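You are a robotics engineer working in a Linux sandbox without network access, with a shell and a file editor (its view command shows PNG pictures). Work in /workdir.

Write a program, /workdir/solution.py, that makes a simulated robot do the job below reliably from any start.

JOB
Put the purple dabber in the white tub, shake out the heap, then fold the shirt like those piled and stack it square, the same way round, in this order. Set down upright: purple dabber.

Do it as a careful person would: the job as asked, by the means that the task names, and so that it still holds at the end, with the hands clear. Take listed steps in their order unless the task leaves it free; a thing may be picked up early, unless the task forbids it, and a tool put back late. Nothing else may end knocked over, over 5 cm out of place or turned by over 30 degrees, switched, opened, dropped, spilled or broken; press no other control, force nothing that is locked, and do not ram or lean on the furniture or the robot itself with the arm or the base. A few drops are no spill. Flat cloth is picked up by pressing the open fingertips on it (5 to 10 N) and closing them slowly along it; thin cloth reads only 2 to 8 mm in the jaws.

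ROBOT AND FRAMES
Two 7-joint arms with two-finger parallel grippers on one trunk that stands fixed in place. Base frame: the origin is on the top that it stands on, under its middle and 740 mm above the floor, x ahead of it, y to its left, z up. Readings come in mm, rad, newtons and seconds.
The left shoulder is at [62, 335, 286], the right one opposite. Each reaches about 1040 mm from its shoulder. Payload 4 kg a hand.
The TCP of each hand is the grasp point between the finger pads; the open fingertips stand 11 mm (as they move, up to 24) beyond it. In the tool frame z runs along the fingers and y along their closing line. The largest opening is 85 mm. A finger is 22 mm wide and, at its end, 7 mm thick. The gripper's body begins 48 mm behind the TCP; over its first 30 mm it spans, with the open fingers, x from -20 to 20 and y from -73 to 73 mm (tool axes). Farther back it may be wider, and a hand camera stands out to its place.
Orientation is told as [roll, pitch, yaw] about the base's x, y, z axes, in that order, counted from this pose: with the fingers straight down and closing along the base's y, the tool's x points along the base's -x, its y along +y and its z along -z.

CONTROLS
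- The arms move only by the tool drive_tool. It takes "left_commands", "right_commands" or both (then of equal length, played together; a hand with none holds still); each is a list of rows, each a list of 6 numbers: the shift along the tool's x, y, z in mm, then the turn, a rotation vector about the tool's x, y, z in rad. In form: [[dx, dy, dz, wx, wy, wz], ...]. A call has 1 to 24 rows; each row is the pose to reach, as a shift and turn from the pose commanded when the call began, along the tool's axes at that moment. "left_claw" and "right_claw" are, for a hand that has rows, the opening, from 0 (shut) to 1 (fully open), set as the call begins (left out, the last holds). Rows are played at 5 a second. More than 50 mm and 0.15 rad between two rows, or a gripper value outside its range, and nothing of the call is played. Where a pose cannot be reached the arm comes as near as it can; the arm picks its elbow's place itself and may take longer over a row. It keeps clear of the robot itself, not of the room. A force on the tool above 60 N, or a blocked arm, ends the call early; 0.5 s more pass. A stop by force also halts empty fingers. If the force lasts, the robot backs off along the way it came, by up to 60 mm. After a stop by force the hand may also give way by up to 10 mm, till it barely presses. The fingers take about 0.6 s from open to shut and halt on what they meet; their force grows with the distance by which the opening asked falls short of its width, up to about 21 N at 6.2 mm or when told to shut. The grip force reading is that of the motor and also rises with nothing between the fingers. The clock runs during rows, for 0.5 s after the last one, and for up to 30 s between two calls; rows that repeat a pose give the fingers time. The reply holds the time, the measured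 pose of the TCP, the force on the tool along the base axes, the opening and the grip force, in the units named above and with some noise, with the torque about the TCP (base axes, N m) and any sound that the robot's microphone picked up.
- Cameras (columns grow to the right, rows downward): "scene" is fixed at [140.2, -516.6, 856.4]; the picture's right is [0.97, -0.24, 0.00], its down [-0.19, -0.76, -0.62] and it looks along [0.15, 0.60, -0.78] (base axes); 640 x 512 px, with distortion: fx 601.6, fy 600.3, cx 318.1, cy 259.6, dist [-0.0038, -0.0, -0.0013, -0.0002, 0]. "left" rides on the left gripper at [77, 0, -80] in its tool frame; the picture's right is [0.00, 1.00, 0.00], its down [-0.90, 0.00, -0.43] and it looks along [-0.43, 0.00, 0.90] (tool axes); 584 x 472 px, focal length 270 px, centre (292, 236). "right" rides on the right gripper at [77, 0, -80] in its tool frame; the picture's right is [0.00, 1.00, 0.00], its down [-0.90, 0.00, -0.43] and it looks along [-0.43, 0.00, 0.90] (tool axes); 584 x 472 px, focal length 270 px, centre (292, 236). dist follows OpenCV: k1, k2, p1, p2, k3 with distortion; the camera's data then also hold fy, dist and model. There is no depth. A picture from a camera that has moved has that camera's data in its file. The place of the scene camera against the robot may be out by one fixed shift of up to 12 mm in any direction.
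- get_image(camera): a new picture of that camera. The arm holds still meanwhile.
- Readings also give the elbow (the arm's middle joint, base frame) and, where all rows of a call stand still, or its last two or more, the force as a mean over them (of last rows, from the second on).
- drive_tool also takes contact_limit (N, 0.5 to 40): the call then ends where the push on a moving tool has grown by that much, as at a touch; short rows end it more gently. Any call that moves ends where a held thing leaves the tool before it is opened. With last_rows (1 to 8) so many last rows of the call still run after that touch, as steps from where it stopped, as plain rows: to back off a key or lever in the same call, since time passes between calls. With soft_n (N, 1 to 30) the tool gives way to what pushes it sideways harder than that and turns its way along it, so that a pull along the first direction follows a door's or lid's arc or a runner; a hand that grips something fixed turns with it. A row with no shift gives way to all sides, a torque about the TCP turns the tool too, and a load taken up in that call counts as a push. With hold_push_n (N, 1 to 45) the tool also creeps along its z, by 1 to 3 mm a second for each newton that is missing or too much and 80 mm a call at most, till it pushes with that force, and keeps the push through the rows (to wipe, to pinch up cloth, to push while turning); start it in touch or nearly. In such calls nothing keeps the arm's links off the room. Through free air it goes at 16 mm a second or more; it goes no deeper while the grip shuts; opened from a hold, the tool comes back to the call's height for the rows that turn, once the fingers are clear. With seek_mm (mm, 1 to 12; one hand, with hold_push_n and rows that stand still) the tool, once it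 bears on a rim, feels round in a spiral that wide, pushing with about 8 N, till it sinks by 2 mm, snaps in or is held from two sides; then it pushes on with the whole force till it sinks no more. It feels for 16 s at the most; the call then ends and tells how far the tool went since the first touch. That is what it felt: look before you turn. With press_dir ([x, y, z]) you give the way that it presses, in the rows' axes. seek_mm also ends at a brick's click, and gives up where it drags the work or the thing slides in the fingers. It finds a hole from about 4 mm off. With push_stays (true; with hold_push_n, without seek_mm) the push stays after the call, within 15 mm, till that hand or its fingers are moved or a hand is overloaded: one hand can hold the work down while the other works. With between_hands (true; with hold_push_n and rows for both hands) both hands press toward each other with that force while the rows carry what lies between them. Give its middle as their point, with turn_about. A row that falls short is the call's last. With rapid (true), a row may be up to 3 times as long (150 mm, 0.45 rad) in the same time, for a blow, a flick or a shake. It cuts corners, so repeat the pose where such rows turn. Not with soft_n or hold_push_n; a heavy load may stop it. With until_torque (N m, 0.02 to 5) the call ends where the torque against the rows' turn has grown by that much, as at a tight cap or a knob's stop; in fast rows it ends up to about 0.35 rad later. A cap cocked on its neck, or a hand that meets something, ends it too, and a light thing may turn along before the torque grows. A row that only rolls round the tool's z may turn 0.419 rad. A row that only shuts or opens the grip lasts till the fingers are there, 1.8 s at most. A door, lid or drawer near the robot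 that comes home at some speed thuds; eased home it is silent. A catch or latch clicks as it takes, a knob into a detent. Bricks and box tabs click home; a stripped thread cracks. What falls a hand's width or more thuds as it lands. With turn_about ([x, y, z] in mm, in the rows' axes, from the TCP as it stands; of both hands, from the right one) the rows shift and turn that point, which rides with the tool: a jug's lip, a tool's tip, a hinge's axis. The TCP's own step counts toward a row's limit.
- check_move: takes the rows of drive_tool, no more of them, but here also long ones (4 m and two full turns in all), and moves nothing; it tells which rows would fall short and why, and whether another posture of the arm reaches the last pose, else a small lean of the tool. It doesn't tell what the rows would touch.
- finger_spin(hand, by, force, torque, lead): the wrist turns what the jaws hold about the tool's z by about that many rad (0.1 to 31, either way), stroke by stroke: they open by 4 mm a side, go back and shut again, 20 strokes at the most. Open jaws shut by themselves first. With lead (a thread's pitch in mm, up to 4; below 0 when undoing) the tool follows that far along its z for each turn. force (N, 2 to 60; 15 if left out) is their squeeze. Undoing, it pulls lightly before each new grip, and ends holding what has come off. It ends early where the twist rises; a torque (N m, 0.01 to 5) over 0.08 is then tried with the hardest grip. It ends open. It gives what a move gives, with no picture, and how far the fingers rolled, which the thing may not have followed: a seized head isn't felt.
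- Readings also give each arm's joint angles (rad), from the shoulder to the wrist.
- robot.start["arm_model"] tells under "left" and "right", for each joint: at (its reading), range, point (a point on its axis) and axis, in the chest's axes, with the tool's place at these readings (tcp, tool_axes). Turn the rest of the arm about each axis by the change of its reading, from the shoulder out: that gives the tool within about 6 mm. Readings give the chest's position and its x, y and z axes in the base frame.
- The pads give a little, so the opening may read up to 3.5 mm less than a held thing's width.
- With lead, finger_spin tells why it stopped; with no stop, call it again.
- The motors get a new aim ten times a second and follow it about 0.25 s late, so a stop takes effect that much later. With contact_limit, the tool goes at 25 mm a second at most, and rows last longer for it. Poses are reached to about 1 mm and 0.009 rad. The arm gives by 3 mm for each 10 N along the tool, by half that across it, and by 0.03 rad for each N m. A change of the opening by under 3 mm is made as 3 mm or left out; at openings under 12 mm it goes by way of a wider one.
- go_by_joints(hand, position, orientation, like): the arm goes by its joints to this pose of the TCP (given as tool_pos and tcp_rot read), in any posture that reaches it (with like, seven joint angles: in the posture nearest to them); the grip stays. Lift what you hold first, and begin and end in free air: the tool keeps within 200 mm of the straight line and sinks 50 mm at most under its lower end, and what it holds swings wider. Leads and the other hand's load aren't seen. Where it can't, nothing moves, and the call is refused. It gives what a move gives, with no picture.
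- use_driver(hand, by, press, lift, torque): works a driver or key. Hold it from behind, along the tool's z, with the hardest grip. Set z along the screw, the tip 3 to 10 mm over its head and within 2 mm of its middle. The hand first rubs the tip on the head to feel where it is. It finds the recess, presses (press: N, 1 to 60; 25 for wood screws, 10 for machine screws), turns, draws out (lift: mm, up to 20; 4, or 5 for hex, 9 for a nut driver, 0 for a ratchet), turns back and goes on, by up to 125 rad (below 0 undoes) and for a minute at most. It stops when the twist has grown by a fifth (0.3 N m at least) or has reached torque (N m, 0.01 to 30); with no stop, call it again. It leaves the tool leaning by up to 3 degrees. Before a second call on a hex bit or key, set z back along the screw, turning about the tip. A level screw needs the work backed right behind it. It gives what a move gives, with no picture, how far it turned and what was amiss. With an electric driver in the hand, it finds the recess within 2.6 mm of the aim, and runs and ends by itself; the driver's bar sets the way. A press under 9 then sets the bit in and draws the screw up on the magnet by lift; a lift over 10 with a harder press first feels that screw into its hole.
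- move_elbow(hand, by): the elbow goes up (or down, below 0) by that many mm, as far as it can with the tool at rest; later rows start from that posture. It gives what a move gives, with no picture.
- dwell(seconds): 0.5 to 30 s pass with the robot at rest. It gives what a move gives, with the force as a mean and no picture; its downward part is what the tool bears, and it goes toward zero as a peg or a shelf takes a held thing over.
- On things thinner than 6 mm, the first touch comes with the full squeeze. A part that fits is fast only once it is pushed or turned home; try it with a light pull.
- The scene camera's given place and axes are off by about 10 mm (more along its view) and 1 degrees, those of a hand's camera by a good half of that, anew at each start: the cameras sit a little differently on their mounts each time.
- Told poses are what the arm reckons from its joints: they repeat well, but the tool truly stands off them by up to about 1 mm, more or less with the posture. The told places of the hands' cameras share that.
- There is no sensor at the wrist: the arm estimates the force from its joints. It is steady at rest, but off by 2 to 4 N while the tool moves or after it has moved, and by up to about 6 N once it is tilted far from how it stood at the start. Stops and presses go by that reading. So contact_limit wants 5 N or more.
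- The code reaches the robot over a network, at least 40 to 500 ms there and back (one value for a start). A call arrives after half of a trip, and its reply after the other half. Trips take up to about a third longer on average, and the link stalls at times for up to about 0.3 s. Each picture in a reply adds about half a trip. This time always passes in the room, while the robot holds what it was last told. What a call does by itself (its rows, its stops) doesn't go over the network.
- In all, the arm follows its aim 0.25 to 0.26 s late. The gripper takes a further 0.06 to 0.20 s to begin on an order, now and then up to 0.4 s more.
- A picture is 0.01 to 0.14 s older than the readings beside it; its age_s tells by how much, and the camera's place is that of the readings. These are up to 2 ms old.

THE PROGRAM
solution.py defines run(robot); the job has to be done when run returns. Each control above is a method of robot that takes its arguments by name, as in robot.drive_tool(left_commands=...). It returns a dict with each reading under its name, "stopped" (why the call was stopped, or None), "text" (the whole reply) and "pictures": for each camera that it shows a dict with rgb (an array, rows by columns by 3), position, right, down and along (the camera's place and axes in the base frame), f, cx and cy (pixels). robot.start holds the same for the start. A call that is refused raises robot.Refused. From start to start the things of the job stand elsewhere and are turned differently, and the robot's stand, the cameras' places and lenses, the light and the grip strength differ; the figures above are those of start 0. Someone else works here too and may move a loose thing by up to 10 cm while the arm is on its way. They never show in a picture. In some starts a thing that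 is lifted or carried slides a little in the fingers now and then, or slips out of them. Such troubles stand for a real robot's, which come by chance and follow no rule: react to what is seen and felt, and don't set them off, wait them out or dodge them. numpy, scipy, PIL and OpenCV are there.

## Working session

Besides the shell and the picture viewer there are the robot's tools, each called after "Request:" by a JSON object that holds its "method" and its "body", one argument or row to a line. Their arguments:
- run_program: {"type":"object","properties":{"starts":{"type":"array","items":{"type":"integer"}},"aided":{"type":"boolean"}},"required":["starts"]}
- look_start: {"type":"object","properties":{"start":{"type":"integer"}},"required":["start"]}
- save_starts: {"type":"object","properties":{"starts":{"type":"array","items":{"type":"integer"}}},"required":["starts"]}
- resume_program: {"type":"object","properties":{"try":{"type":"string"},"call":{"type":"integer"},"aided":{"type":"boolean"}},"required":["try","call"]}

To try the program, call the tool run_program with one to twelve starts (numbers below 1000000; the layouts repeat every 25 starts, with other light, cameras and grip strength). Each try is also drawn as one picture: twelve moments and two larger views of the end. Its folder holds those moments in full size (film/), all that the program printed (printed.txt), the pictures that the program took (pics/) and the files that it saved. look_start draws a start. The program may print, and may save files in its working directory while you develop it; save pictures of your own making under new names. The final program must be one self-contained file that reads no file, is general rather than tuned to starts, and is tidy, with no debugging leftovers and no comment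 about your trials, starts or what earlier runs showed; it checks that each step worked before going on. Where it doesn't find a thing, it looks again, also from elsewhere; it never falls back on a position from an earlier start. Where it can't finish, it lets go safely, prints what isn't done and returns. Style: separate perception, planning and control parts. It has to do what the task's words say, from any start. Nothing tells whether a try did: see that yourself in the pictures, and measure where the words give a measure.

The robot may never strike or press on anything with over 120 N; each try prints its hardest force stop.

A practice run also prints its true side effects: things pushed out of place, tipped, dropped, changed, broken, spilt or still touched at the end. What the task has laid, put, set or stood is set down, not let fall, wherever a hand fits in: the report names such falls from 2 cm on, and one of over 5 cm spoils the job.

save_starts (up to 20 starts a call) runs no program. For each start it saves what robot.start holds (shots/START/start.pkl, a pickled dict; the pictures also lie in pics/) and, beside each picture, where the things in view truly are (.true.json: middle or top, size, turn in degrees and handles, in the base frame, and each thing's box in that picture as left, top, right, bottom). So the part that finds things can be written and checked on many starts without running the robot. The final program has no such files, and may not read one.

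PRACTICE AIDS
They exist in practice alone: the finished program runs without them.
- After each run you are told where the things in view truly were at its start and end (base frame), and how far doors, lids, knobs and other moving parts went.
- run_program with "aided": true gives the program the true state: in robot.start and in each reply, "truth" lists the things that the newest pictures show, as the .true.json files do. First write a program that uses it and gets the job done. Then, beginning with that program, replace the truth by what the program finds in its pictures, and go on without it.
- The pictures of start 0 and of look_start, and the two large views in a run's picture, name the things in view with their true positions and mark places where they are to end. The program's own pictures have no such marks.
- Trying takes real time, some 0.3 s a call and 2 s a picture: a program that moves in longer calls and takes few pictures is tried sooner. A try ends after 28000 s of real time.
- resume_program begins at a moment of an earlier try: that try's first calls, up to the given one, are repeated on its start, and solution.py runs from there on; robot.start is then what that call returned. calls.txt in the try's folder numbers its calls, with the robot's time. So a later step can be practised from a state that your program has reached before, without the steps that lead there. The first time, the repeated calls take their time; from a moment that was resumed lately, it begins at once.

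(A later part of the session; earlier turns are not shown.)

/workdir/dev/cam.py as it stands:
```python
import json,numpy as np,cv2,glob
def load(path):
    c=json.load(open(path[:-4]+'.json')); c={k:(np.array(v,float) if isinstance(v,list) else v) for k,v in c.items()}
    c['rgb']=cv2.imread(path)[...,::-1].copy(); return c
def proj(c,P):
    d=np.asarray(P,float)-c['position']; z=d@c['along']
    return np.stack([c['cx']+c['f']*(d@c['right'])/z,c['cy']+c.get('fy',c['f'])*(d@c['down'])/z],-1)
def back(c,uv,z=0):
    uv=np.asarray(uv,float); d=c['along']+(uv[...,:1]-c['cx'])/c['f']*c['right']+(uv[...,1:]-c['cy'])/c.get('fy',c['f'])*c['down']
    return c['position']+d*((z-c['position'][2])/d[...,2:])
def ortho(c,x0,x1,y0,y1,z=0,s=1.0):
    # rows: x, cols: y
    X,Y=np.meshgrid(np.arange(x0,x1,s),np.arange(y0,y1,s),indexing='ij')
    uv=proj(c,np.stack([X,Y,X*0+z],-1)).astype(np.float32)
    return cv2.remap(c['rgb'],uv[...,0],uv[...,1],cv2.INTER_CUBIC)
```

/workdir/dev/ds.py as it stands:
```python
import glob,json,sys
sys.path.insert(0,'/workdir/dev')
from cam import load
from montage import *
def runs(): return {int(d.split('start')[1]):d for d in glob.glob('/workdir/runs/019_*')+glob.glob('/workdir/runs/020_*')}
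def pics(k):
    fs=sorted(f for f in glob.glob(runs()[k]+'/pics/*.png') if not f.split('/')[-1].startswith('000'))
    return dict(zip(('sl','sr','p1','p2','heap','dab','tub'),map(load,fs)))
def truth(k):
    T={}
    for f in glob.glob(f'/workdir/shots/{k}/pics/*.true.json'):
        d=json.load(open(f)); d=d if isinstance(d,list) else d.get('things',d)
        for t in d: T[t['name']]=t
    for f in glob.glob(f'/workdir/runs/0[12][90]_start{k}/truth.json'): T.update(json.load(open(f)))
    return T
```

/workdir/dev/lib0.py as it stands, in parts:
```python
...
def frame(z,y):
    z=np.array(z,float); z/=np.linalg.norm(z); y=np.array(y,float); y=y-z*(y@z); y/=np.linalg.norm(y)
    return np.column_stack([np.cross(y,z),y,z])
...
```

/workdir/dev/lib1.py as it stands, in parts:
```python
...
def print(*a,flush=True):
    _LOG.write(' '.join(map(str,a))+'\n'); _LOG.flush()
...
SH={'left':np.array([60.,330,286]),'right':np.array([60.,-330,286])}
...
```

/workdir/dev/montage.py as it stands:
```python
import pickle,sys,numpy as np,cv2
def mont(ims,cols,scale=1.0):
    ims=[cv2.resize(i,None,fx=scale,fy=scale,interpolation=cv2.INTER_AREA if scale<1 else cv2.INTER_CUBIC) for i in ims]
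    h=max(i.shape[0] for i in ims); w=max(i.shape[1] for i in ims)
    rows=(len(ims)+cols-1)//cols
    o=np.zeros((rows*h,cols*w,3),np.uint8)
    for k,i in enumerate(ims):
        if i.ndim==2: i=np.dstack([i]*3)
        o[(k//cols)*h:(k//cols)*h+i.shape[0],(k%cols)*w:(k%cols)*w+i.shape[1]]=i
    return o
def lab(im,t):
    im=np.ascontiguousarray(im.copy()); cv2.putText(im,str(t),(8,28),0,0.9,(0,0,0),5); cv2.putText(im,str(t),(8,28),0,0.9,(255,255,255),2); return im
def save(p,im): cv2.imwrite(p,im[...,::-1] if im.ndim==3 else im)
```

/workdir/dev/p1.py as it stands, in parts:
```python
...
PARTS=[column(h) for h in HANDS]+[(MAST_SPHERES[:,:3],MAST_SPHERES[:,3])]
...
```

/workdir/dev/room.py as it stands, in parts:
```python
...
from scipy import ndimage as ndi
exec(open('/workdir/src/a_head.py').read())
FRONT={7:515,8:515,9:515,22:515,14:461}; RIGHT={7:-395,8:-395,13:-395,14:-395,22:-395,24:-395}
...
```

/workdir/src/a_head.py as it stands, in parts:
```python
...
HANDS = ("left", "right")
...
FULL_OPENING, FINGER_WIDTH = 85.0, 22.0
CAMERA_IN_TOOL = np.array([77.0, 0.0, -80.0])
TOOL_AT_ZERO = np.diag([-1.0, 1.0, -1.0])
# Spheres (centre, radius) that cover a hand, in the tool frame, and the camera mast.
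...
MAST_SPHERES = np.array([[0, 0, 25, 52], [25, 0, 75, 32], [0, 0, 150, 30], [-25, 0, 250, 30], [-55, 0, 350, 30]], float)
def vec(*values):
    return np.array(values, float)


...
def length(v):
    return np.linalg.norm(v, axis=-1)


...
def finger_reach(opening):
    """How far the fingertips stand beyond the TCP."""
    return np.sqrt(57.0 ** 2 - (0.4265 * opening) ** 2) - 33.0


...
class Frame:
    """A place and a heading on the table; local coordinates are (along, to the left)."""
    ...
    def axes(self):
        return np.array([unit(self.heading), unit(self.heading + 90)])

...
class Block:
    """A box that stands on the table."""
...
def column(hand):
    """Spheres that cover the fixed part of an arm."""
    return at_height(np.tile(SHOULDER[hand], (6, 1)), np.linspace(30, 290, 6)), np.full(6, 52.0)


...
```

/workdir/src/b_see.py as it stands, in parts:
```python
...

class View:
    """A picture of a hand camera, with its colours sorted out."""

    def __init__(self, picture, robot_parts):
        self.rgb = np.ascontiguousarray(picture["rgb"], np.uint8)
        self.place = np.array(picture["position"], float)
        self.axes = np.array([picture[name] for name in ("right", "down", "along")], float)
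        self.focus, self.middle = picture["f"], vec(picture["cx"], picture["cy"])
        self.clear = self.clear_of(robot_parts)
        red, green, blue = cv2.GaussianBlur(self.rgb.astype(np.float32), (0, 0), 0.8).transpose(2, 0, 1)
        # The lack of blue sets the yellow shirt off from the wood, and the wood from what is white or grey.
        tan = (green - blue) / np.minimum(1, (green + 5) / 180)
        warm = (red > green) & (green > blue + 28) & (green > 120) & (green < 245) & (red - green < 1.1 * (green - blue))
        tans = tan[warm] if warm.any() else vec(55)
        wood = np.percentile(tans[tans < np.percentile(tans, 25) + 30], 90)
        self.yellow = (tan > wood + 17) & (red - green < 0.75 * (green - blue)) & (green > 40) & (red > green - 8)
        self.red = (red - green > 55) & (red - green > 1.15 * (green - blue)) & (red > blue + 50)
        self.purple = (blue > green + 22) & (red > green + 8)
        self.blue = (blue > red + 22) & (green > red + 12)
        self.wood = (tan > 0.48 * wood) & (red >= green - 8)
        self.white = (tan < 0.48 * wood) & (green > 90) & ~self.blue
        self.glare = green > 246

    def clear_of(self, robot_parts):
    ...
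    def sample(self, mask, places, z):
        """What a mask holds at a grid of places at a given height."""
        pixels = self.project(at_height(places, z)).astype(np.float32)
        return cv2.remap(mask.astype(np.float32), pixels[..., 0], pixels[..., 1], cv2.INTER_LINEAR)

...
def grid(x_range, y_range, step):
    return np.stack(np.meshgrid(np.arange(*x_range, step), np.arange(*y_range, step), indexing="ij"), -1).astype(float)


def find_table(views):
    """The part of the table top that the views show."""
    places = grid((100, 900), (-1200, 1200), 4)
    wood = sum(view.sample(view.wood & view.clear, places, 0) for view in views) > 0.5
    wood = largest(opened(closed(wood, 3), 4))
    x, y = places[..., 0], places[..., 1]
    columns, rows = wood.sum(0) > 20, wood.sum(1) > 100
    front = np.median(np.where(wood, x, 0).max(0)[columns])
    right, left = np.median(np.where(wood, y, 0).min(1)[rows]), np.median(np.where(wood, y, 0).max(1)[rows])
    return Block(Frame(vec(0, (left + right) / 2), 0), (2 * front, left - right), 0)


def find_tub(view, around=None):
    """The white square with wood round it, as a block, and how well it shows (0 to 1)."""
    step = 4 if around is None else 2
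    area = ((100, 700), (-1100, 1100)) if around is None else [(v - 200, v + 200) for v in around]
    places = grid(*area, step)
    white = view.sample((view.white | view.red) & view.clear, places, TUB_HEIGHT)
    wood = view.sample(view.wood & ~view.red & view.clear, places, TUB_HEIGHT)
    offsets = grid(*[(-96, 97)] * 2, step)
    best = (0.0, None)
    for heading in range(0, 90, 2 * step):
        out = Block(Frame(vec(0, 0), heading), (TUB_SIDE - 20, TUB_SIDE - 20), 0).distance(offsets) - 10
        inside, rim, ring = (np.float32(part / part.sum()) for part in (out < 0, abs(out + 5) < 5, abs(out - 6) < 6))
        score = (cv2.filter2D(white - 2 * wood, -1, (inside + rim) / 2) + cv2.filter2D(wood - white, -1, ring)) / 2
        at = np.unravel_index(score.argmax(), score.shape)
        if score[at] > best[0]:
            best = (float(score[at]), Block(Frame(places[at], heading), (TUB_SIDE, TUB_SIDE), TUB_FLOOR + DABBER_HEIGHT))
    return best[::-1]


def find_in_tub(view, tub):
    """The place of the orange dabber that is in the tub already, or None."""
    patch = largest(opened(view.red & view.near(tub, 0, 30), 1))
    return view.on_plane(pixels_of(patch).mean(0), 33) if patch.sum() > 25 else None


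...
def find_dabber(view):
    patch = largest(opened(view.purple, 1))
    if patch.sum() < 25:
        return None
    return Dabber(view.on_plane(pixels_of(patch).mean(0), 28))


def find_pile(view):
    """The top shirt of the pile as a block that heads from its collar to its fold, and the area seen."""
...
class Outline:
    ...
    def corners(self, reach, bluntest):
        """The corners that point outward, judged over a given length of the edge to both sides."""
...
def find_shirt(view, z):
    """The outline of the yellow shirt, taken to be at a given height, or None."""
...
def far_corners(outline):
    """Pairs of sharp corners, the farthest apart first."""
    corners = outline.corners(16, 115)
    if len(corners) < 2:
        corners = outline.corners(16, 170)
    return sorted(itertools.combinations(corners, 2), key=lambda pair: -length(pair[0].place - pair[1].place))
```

View /workdir/viz/s.png

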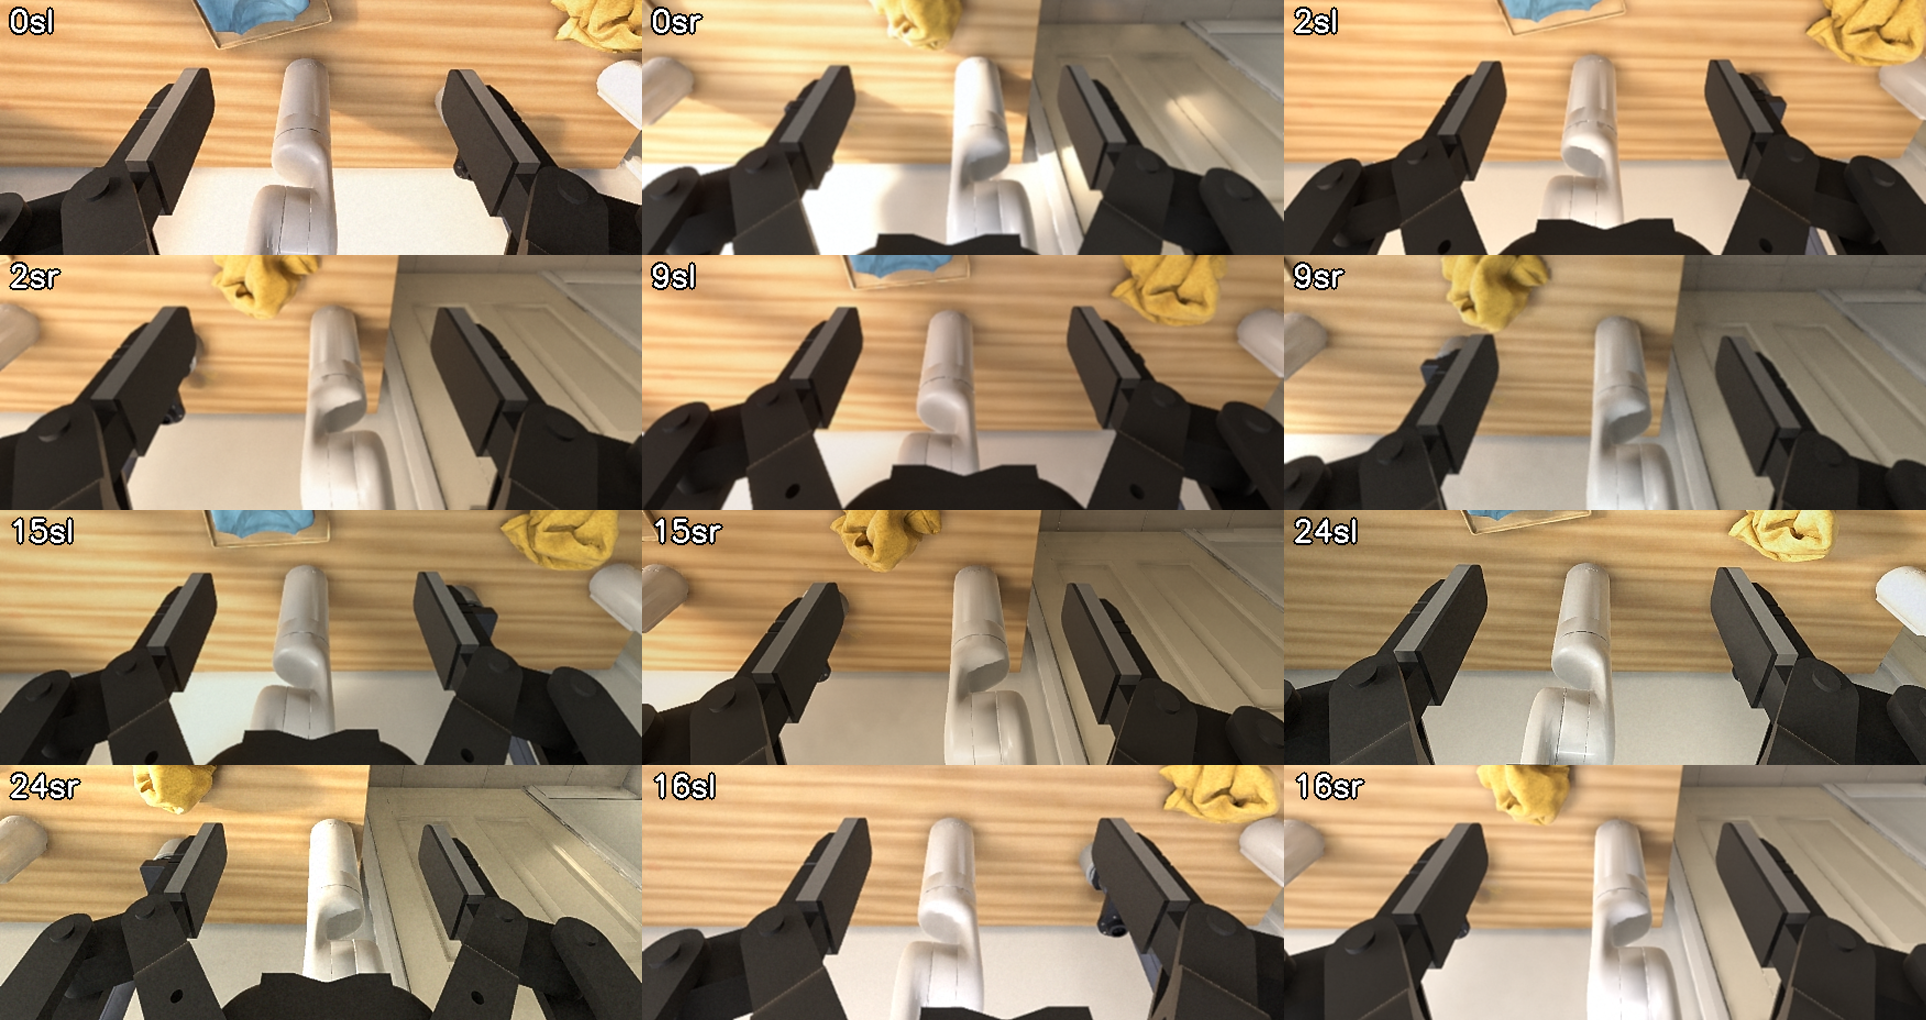

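```bash
cd /workdir && cat > dev/p2.py <<'EOF'
import sys,time; sys.path.insert(0,'/workdir/dev')
from ds import *
for f in ('a_head','b_see'): exec(open(f'/workdir/src/{f}.py').read())
from p1 import PARTS
CAM_AXES=np.array([[0,1,0],[-0.9018,0,-0.4321],[-0.4321,0,0.9018]])
def camera_shift(picture,tip=11.0,half=42.65):
    light=np.log(cv2.GaussianBlur(picture['rgb'][...,0].astype(np.float32),(0,0),0.7)+20)
    edges=[((11,half+1,tip),(11,half+6,tip),(0,0,1)),((9,half,tip),(-9,half,tip),(0,-1,0)),((-11,half,tip-3),(-11,half,tip-30),(0,-1,0))]
    pts=np.array([np.linspace(a,b,10)+s*0.8*vec(*n) for s in(1,-1) for a,b,n in edges]).reshape(2,-1,3)
    pts=np.concatenate([pts,pts*vec(1,-1,1)],1)
    seen=(pts-CAMERA_IN_TOOL)@CAM_AXES.T
    best=np.zeros(3)
    for step,n in((1.0,16),(0.2,6)):
        c=best+step*(np.indices([2*n+1]*3).reshape(3,-1).T-n)
        s=seen[None]-c[:,None,None]
        uv=vec(picture['cx'],picture['cy'])+picture['f']*s[...,:2]/s[...,2:]
        v=ndimage.map_coordinates(light,[uv[...,1],uv[...,0]],order=1)
        sc=np.clip(v[:,0]-v[:,1],-0.1,0.6).mean(1); best=c[sc.argmax()]
    return best,sc.max()
if __name__=='__main__':
  np.set_printoptions(precision=1,suppress=True)
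  S={}
  for k in sorted(runs()):
    P=pics(k); t=time.time(); S[k]={n:camera_shift(c) for n,c in P.items()}
    print(k,' '.join(f'{n}{v[0]}{v[1]:.2f}' for n,v in S[k].items()))
  print(time.time()-t, np.mean([S[k][n][0] for k in S for n in('sl','sr')],0),np.std([S[k][n][0] for k in S for n in('sl','sr')],0))
  pickle.dump(S,open('/tmp/S.pkl','wb'))
  print(P['sr']['right'],P['sr']['down'],P['sr']['along'])
EOF
python3 dev/p2.py
```

```text
0 sl[-2.2 -5.   7. ]0.46 sr[ 3.  -6.6 -5.2]0.37 p1[-2.4 -4.2  7.8]0.42 p2[-2.4 -4.8  7.8]0.53 heap[ 3.4 -7.  -6.2]0.31 dab[ 3.  -5.8 -6.2]0.39 tub[ 3.2 -6.8 -5.8]0.43
1 sl[ 2.4 -3.4  7. ]0.51 sr[-5.6  2.   4. ]0.44 p1[ 2.4 -3.4  7. ]0.53 p2[ 2.4 -3.6  6.2]0.51 heap[-5.6  2.   3.8]0.46 dab[-5.6  1.8  4. ]0.49 tub[-5.6  1.8  4. ]0.54
2 sl[ 0.  -5.4 -8.2]0.52 sr[ 3.   1.6 11.2]0.45 p1[ 0.  -5.4 -8.6]0.49 p2[ 0.  -5.4 -8.2]0.49 heap[ 3.   1.8 11.6]0.47 dab[ 3.   1.8 11.6]0.51 tub[ 3.   1.8 11.6]0.46
3 sl[-1.   2.   1.2]0.53 sr[-3.8 -3.2  2.2]0.50 p1[-1.   2.   1.2]0.54 p2[-1.   2.   1.2]0.57 heap[-4.  -3.2  2.4]0.47 dab[-4.  -3.2  2.4]0.47 tub[-4.4 -3.8  1.4]0.41
4 sl[ -2.2  -3.2 -11. ]0.51 sr[-1.2 -5.4  6.8]0.53
5 sl[-2.8 -2.8 12.8]0.47 sr[-5.2 -1.2 -2. ]0.49 p1[-3.  -2.6 13.6]0.49 p2[-3.  -2.4 13.2]0.48 heap[-5.2 -1.2 -1.8]0.48 dab[-5.2 -1.4 -1.8]0.51 tub[-5.2 -1.  -2.2]0.44
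6 sl[-0.8  5.4 -9.6]0.51 sr[-0.2 -2.   5. ]0.46 p1[-0.8  5.6 -9.6]0.49 p2[-0.8  5.4 -9.6]0.50 heap[-0.2 -2.2  4.6]0.46 dab[-0.4 -2.2  4.8]0.52 tub[-0.6 -2.2  5.8]0.43
7 sl[ 2.4 -3.   1.4]0.49 sr[-2.6 -0.2  5. ]0.41 p1[ 2.2 -2.8  1.4]0.45 p2[ 2.2 -3.   1.2]0.50 heap[-2.2  1.2  2.2]0.40 dab[-2.2  0.8  2.2]0.44 tub[-2.   2.   1.8]0.37
8 sl[-1.  -4.   5.8]0.41 sr[-2.   2.  -3.2]0.43 p1[-1.2 -3.8  6.2]0.43 p2[-1.2 -3.8  6.2]0.43 heap[-2.   1.8 -3. ]0.44 dab[-2.   1.8 -3. ]0.46 tub[-2.   3.2 -4.2]0.32
9 sl[-0.4 -1.4 -4.8]0.49 sr[ -0.4 -10.    2.2]0.43 p1[-0.4 -1.2 -4.6]0.44 p2[-0.6 -1.2 -4. ]0.49 heap[-0.6 -9.2  2.4]0.40 dab[ -0.4 -10.    2.2]0.44 tub[ -0.4 -10.    2.2]0.42
10 sl[ 0.8 -0.4 -5.2]0.52 sr[-0.2 -3.  -0.6]0.53
11 sl[ 1.6  3.4 -3.2]0.44 sr[-2.2  3.   9.8]0.40 p1[ 1.4  3.4 -2.6]0.45 p2[ 1.4  3.4 -2.6]0.46 heap[-2.2  3.  10. ]0.43 dab[-2.2  3.   9.8]0.45 tub[-2.2  3.  10.2]0.46
13 sl[-4.  -2.8  0.4]0.51 sr[ 0.4 -5.6  5.2]0.39 p1[-4.  -2.8  0.4]0.47 p2[-4.  -2.8  0.4]0.52 heap[ 0.6 -5.   2.8]0.39 dab[ 0.6 -5.   3. ]0.42 tub[ 0.6 -5.   3. ]0.39
14 sl[-3.   1.8 -7. ]0.46 sr[ 1.8 -3.8  3.8]0.48 p1[-3.   2.2 -8. ]0.46 p2[-3.   2.2 -8. ]0.46 heap[ 1.8 -3.8  3.4]0.48 dab[ 2.  -3.8  3.6]0.51 tub[ 2.2 -2.6  3.6]0.38
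15 sl[ 2.8 -6.6 -9.8]0.46 sr[ 4.4 -7.4  2.2]0.37 p1[ 2.8 -6.6 -9.8]0.43 p2[ 2.6 -6.4 -9.2]0.51 heap[ 4.4 -7.2  3. ]0.43 dab[ 4.4 -7.4  3. ]0.47 tub[ 4.4 -7.4  3. ]0.48
16 sl[-6.8 -0.4  3.2]0.48 sr[ 1.2 -0.8  8.4]0.42 p1[-7.2  0.2  4.2]0.46 p2[-7.   0.   4.2]0.51 heap[ 1.4 -0.8  8.4]0.45 dab[ 1.4 -0.8  8.4]0.47 tub[ 1.4 -1.   8.2]0.42
17 sl[-0.6 -0.4  4.2]0.49 sr[ 3.8 -0.4  7.6]0.42 p1[-0.6 -0.2  3.8]0.47 p2[-0.4 -0.4  3.6]0.49 heap[4.2 0.4 8.2]0.43 dab[4.2 0.2 8.2]0.45 tub[4.2 0.4 8.2]0.40
18 sl[ 6.  -3.2 13. ]0.52 sr[-1.8 -3.6  1.2]0.45 p1[ 6. -3. 13.]0.48 p2[ 6.  -3.2 12.8]0.50 heap[-1.6 -3.6  1.2]0.46 dab[-1.8 -3.6  1.2]0.49 tub[-1.8 -2.   0. ]0.35
19 sl[-7.8 -6.6 -8.4]0.42 sr[ 0.4  4.  -0.8]0.36 p1[-8.2 -4.6 -7.8]0.39 p2[-8.4 -6.  -5.8]0.45 heap[ 0.6  5.2 -2.6]0.38 dab[ 0.6  4.4 -2.4]0.42 tub[ 2.4  2.8 -6.8]0.34
20 sl[-1.  -2.8  4.6]0.55 sr[-6.6  1.6 -0.8]0.46 p1[-1.  -2.8  4.6]0.54 p2[-1.  -2.8  4.6]0.52 heap[-6.4  1.4 -1.8]0.44 dab[-6.6  1.6 -1.8]0.48 tub[-6.6  1.4 -1.8]0.50
21 sl[ 2.2  4.6 -8.2]0.50 sr[ 2.2 -1.6  0. ]0.43 p1[ 2.2  4.6 -8.2]0.47 p2[ 2.2  4.6 -8.2]0.51 heap[ 2.2 -1.6  0.2]0.45 dab[ 2.2 -1.6  0.2]0.48 tub[ 2.2 -1.6  0. ]0.44
22 sl[-3.8 -5.4 -5. ]0.44 sr[-2.4 -2.8  6. ]0.47 p1[-4.2 -4.2 -4.4]0.42 p2[-4.2 -4.2 -4. ]0.43 heap[-2.4 -2.8  5.8]0.45 dab[-2.4 -2.8  6. ]0.50 tub[-2.4 -2.8  5.8]0.46
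23 sl[ 0.4  3.  -3.2]0.52 sr[ 3.  -1.6 -2.8]0.47 p1[ 0.4  3.  -3.2]0.50 p2[ 0.4  3.2 -3.6]0.51 heap[ 2.8 -1.6 -2.4]0.45 dab[ 2.8 -1.6 -2.4]0.47 tub[ 2.8 -1.4 -3. ]0.36
24 sl[ 2.6 -0.4  5.4]0.42 sr[ -0.4  -5.4 -13. ]0.47 p1[ 2.6 -0.2  5.4]0.40 p2[ 2.6 -0.4  5.4]0.47 heap[ -0.6  -5.2 -12.6]0.42 dab[ -0.4  -5.2 -13.2]0.42 tub[  0.   -2.2 -15.6]0.31
1.497835636138916 [-0.6 -1.8  0.7] [3.  3.4 6.4]
[ 0. -1.  0.] [-0.9 -0.   0.4] [-0.4 -0.  -0.9]
```

```bash
cd /workdir && python3 - <<'EOF'
s=open('src/b_see.py').read()
s=s.replace('''class View:
    """A picture of a hand camera, with its colours sorted out."""

    def __init__(self, picture, robot_parts):
        self.rgb = np.ascontiguousarray(picture["rgb"], np.uint8)
        self.place = np.array(picture["position"], float)
        self.axes = np.array([picture[name] for name in ("right", "down", "along")], float)
''','''def camera_shift(picture):
    """How far a hand camera sits off its told place, along its own axes, from the edges of the open pads."""
    light = np.log(cv2.GaussianBlur(picture["rgb"][..., 0].astype(np.float32), (0, 0), 0.7) + 20)
    x, y, z = FINGER_WIDTH / 2, FULL_OPENING / 2, finger_reach(FULL_OPENING) - 1
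    edges = [((x, y + 1, z), (x, y + 6, z), (0, 0, 1)), ((x - 2, y, z), (2 - x, y, z), (0, -1, 0)),
             ((-x, y, z - 3), (-x, y, z - 30), (0, -1, 0))]
    beside = np.array([np.vstack([np.linspace(a, b, 10) + step * vec(*out) for a, b, out in edges]) for step in (0.8, -0.8)])
    beside = (np.concatenate([beside, beside * vec(1, -1, 1)], 1) - CAMERA_IN_TOOL) @ CAMERA_AXES.T
    shift = np.zeros(3)
    for step, count in ((1.5, 14), (0.3, 6)):
        shifts = shift + step * (np.indices([2 * count + 1] * 3).reshape(3, -1).T - count)
        seen = beside - shifts[:, None, None]
        pixels = vec(picture["cx"], picture["cy"]) + picture["f"] * seen[..., :2] / seen[..., 2:]
        values = ndimage.map_coordinates(light, [pixels[..., 1], pixels[..., 0]], order=1)
        contrast = np.clip(values[:, 0] - values[:, 1], -0.1, 0.6).mean(1)
        shift = shifts[contrast.argmax()]
    return shift if contrast.max() > 0.25 else None


class View:
    """A picture of a hand camera, with its colours sorted out."""

    def __init__(self, picture, shift, robot_parts):
        self.rgb = np.ascontiguousarray(picture["rgb"], np.uint8)
        self.axes = np.array([picture[name] for name in ("right", "down", "along")], float)
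        self.place = np.array(picture["position"], float) + shift @ self.axes
''')
s=s.replace("outline.corners(16, 115)","outline.corners(24, 122)").replace("outline.corners(16, 170)","outline.corners(24, 170)")
open('src/b_see.py','w').write(s)
s=open('src/a_head.py').read()
s=s.replace("TOOL_AT_ZERO =","CAMERA_AXES = np.array([[0.0, 1.0, 0.0], [-0.9018, 0.0, -0.4321], [-0.4321, 0.0, 0.9018]])\nTOOL_AT_ZERO =")
open('src/a_head.py','w').write(s)
EOF
cat > dev/p3.py <<'EOF'
import sys,time; sys.path.insert(0,'/workdir/dev')
from ds import *
for f in ('a_head','b_see'): exec(open(f'/workdir/src/{f}.py').read())
PARTS=[column(h) for h in HANDS]+[(MAST_SPHERES[:,:3],MAST_SPHERES[:,3])]
def views(k):
    P=pics(k); sh={'l':camera_shift(P['sl']),'r':camera_shift(P['sr'])}
    return {n:View(c,sh['l' if n in('sl','p1','p2') else 'r'],PARTS) for n,c in P.items()},sh
if __name__=='__main__':
  np.set_printoptions(precision=1,suppress=True)
  E={}; SH=[]; ims=[]
  def add(n,v,e): E.setdefault(n,[]).append([e@v.axes[0][:2]/length(v.axes[0][:2]),-e@v.axes[1][:2]/length(v.axes[1][:2])])
  for k in sorted(runs()):
    V,sh=views(k); T=truth(k); SH+=list(sh.values())
    tp=T['folded blue painting shirt']
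    if 'tub' not in V: continue
    b,q=find_tub(V['tub'],T['white tub']['centre'][:2]); add('tub',V['tub'],b.frame.origin-T['white tub']['centre'][:2])
    add('orange',V['tub'],find_in_tub(V['tub'],b)-T['orange dabber']['centre'][:2])
    for n in('sl','dab','p1'):
        d=find_dabber(V[n])
        if d: add('d'+n,V[n],d.place-T['purple dabber']['centre'][:2])
    for n in('sl','p1','p2'):
        b,a=find_pile(V[n]); add('p'+n,V[n],b.frame.origin-tp['centre'][:2]); E.setdefault('size'+n,[]).append(b.size)
    a,b=far_corners(find_shirt(V['heap'],8))[0]; E.setdefault('span',[]).append([length(a.place-b.place),max(a.angle,b.angle)])
    if k in(7,15,16,24,13,0):
        pl=grid((0,700),(-1000,1000),4); ims.append(lab(np.uint8(120*sum(V[n].sample(V[n].wood&V[n].clear,pl,0) for n in('sl','sr'))),k)); ims.append(cv2.resize(V['sr'].rgb[:290],(352,175)))
  for n,e in E.items(): print(n,np.mean(e,0),np.std(e,0),np.abs(e).max(0))
  print(np.mean(SH,0))
  save('/workdir/viz/s.png',mont(ims,4,1.0))
EOF
python3 dev/p3.py
```

```text
tub [-0.9  1.7] [0.8 1.4] [2.  4.4]
orange [0.7 4.2] [1.7 2.2] [4.3 9.6]
dsl [-2.8  2.7] [2.5 2.3] [6.8 6.1]
ddab [-0.5  3.8] [0.9 1.2] [2.4 7.1]
dp1 [-2.6  2.2] [2.5 2.3] [8.3 5.7]
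psl [0.1 5.8] [2.9 2.8] [ 6.4 11. ]
sizesl [214.3 177.1] [1.6 1.7] [217.  181.2]
pp1 [0.3 3.4] [1.5 1.6] [2.4 6. ]
sizep1 [214.3 177.4] [1.2 1. ] [216.3 179.5]
pp2 [-1.2  2.5] [1.4 1.6] [4.5 5.6]
sizep2 [214.6 176.8] [1.6 1.1] [216.7 179.1]
span [207.9  97. ] [1.8 1.3] [210.3  99.3]
[-0.6 -1.3  0.2]
```

View /workdir/viz/s.png

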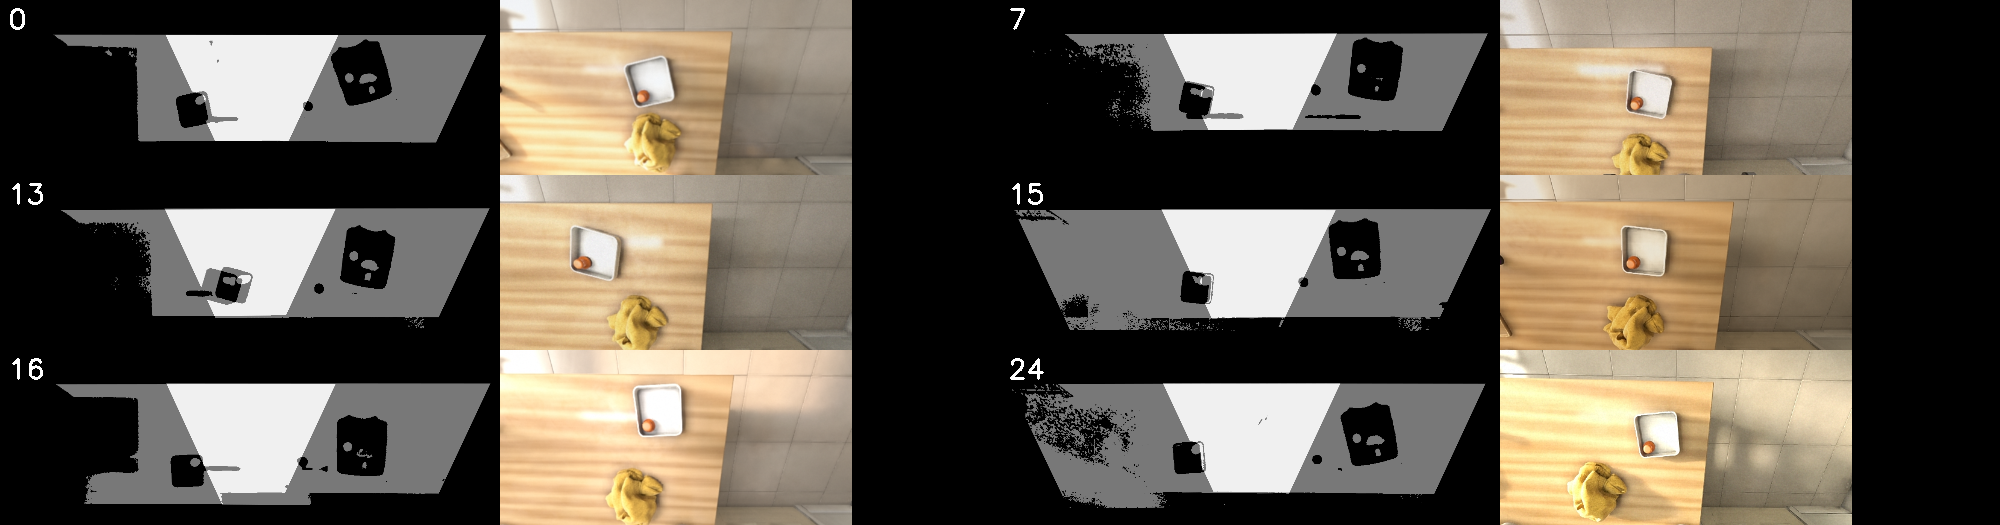

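```bash
cd /workdir && python3 - <<'EOF'
s=open('src/a_head.py').read()
s=s.replace("CAMERA_IN_TOOL = np.array([77.0, 0.0, -80.0])","CAMERA_IN_TOOL = np.array([79.0, 0.0, -79.0])")
open('src/a_head.py','w').write(s)
s=open('src/b_see.py').read()
s=s.replace('''vec(picture["cx"], picture["cy"])''','''vec(picture["cx"], picture["cy"]) - 0.5''')
s=s.replace("        self.glare = green > 246\n","        self.glare, self.tan = green > 246, np.clip(tan / wood, 0, 0.85)\n")
i=s.index("def find_table"); j=s.index("def find_tub")
s=s[:i]+'''def find_table(views):
    """The table top, as far as the views show it; it ends where the colour of the wood falls off."""
    places = grid((100, 900), (-1200, 1201), 4)
    seen = sum(view.sample(view.clear, places, 0) for view in views)
    tan = sum(view.sample(view.tan * view.clear, places, 0) for view in views) / np.maximum(seen, 0.01)
    tan[seen < 0.9] = np.nan

    def end(lines, stations):
        shown = np.isfinite(lines).sum(1) > 25
        profile, stations = np.nanpercentile(lines[shown], 65, axis=1), stations[shown]
        fall = profile[:-4] - profile[4:]
        return stations[np.argmax(ndimage.uniform_filter1d(fall, 3)) + 2] if fall.max() > 0.14 else stations[-1]

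    x, y = places[:, 0, 0], places[0, :, 1]
    front = end(tan[x > 350][:, abs(y) < 380], x[x > 350])
    across = tan[x < front - 10].T
    left, right = end(across[y > 300], y[y > 300]), end(across[y < -300][::-1], y[y < -300][::-1])
    return Block(Frame(vec(0, (left + right) / 2), 0), (2 * front, left - right), 0)


'''+s[j:]
open('src/b_see.py','w').write(s)
s=open('dev/p3.py').read()
s=s.replace("    tp=T['folded","    tb=find_table([V['sl'],V['sr']]); print(k,tb.size[0]/2,tb.frame.origin[1]-tb.size[1]/2,tb.frame.origin[1]+tb.size[1]/2,end=' | ')\n    tp=T['folded")
open('dev/p3.py','w').write(s)
EOF
python3 dev/p3.py
```

```text
0 560.0 -452.0 892.0 | 1 564.0 -552.0 888.0 | 2 568.0 -448.0 920.0 | 3 560.0 -460.0 908.0 | 4 564.0 -892.0 896.0 | 5 560.0 -452.0 892.0 | 6 564.0 -448.0 916.0 | 7 516.0 -400.0 456.0 | 8 516.0 -400.0 432.0 | 9 512.0 -452.0 392.0 | 10 564.0 -752.0 904.0 | 11 564.0 -552.0 904.0 | 13 560.0 -400.0 904.0 | 14 468.0 -400.0 368.0 | 15 564.0 -456.0 912.0 | 16 564.0 -448.0 908.0 | 17 564.0 -456.0 896.0 | 18 560.0 -452.0 436.0 | 19 564.0 -452.0 912.0 | 20 564.0 -452.0 904.0 | 21 564.0 -456.0 912.0 | 22 512.0 -400.0 444.0 | 23 564.0 -448.0 912.0 | 24 564.0 -400.0 892.0 | tub [-0.7 -1.3] [1.3 1.3] [3.8 3.7]
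orange [0.7 1.4] [1.7 2.2] [4.4 6.8]
dsl [-1.9 -0. ] [2.5 2.3] [5.8 4.3]
ddab [-0.3  1.2] [0.9 1.3] [2.3 4.6]
dp1 [-1.7 -0.3] [2.5 2.3] [7.1 4.9]
psl [0.4 2.7] [3.  2.8] [6.6 7.8]
sizesl [215.1 177.6] [1.6 1.8] [217.8 181.8]
pp1 [0.7 0.8] [1.5 1.6] [3.  3.4]
sizep1 [214.9 177.8] [1.2 1. ] [216.8 179.9]
pp2 [-0.9 -0.1] [1.4 1.5] [4.1 3.1]
sizep2 [215.2 177.2] [1.6 1. ] [217.2 179.4]
span [208.4  97.1] [2.  1.3] [211.6  99.3]
[-0.8  0.7  0.2]
```

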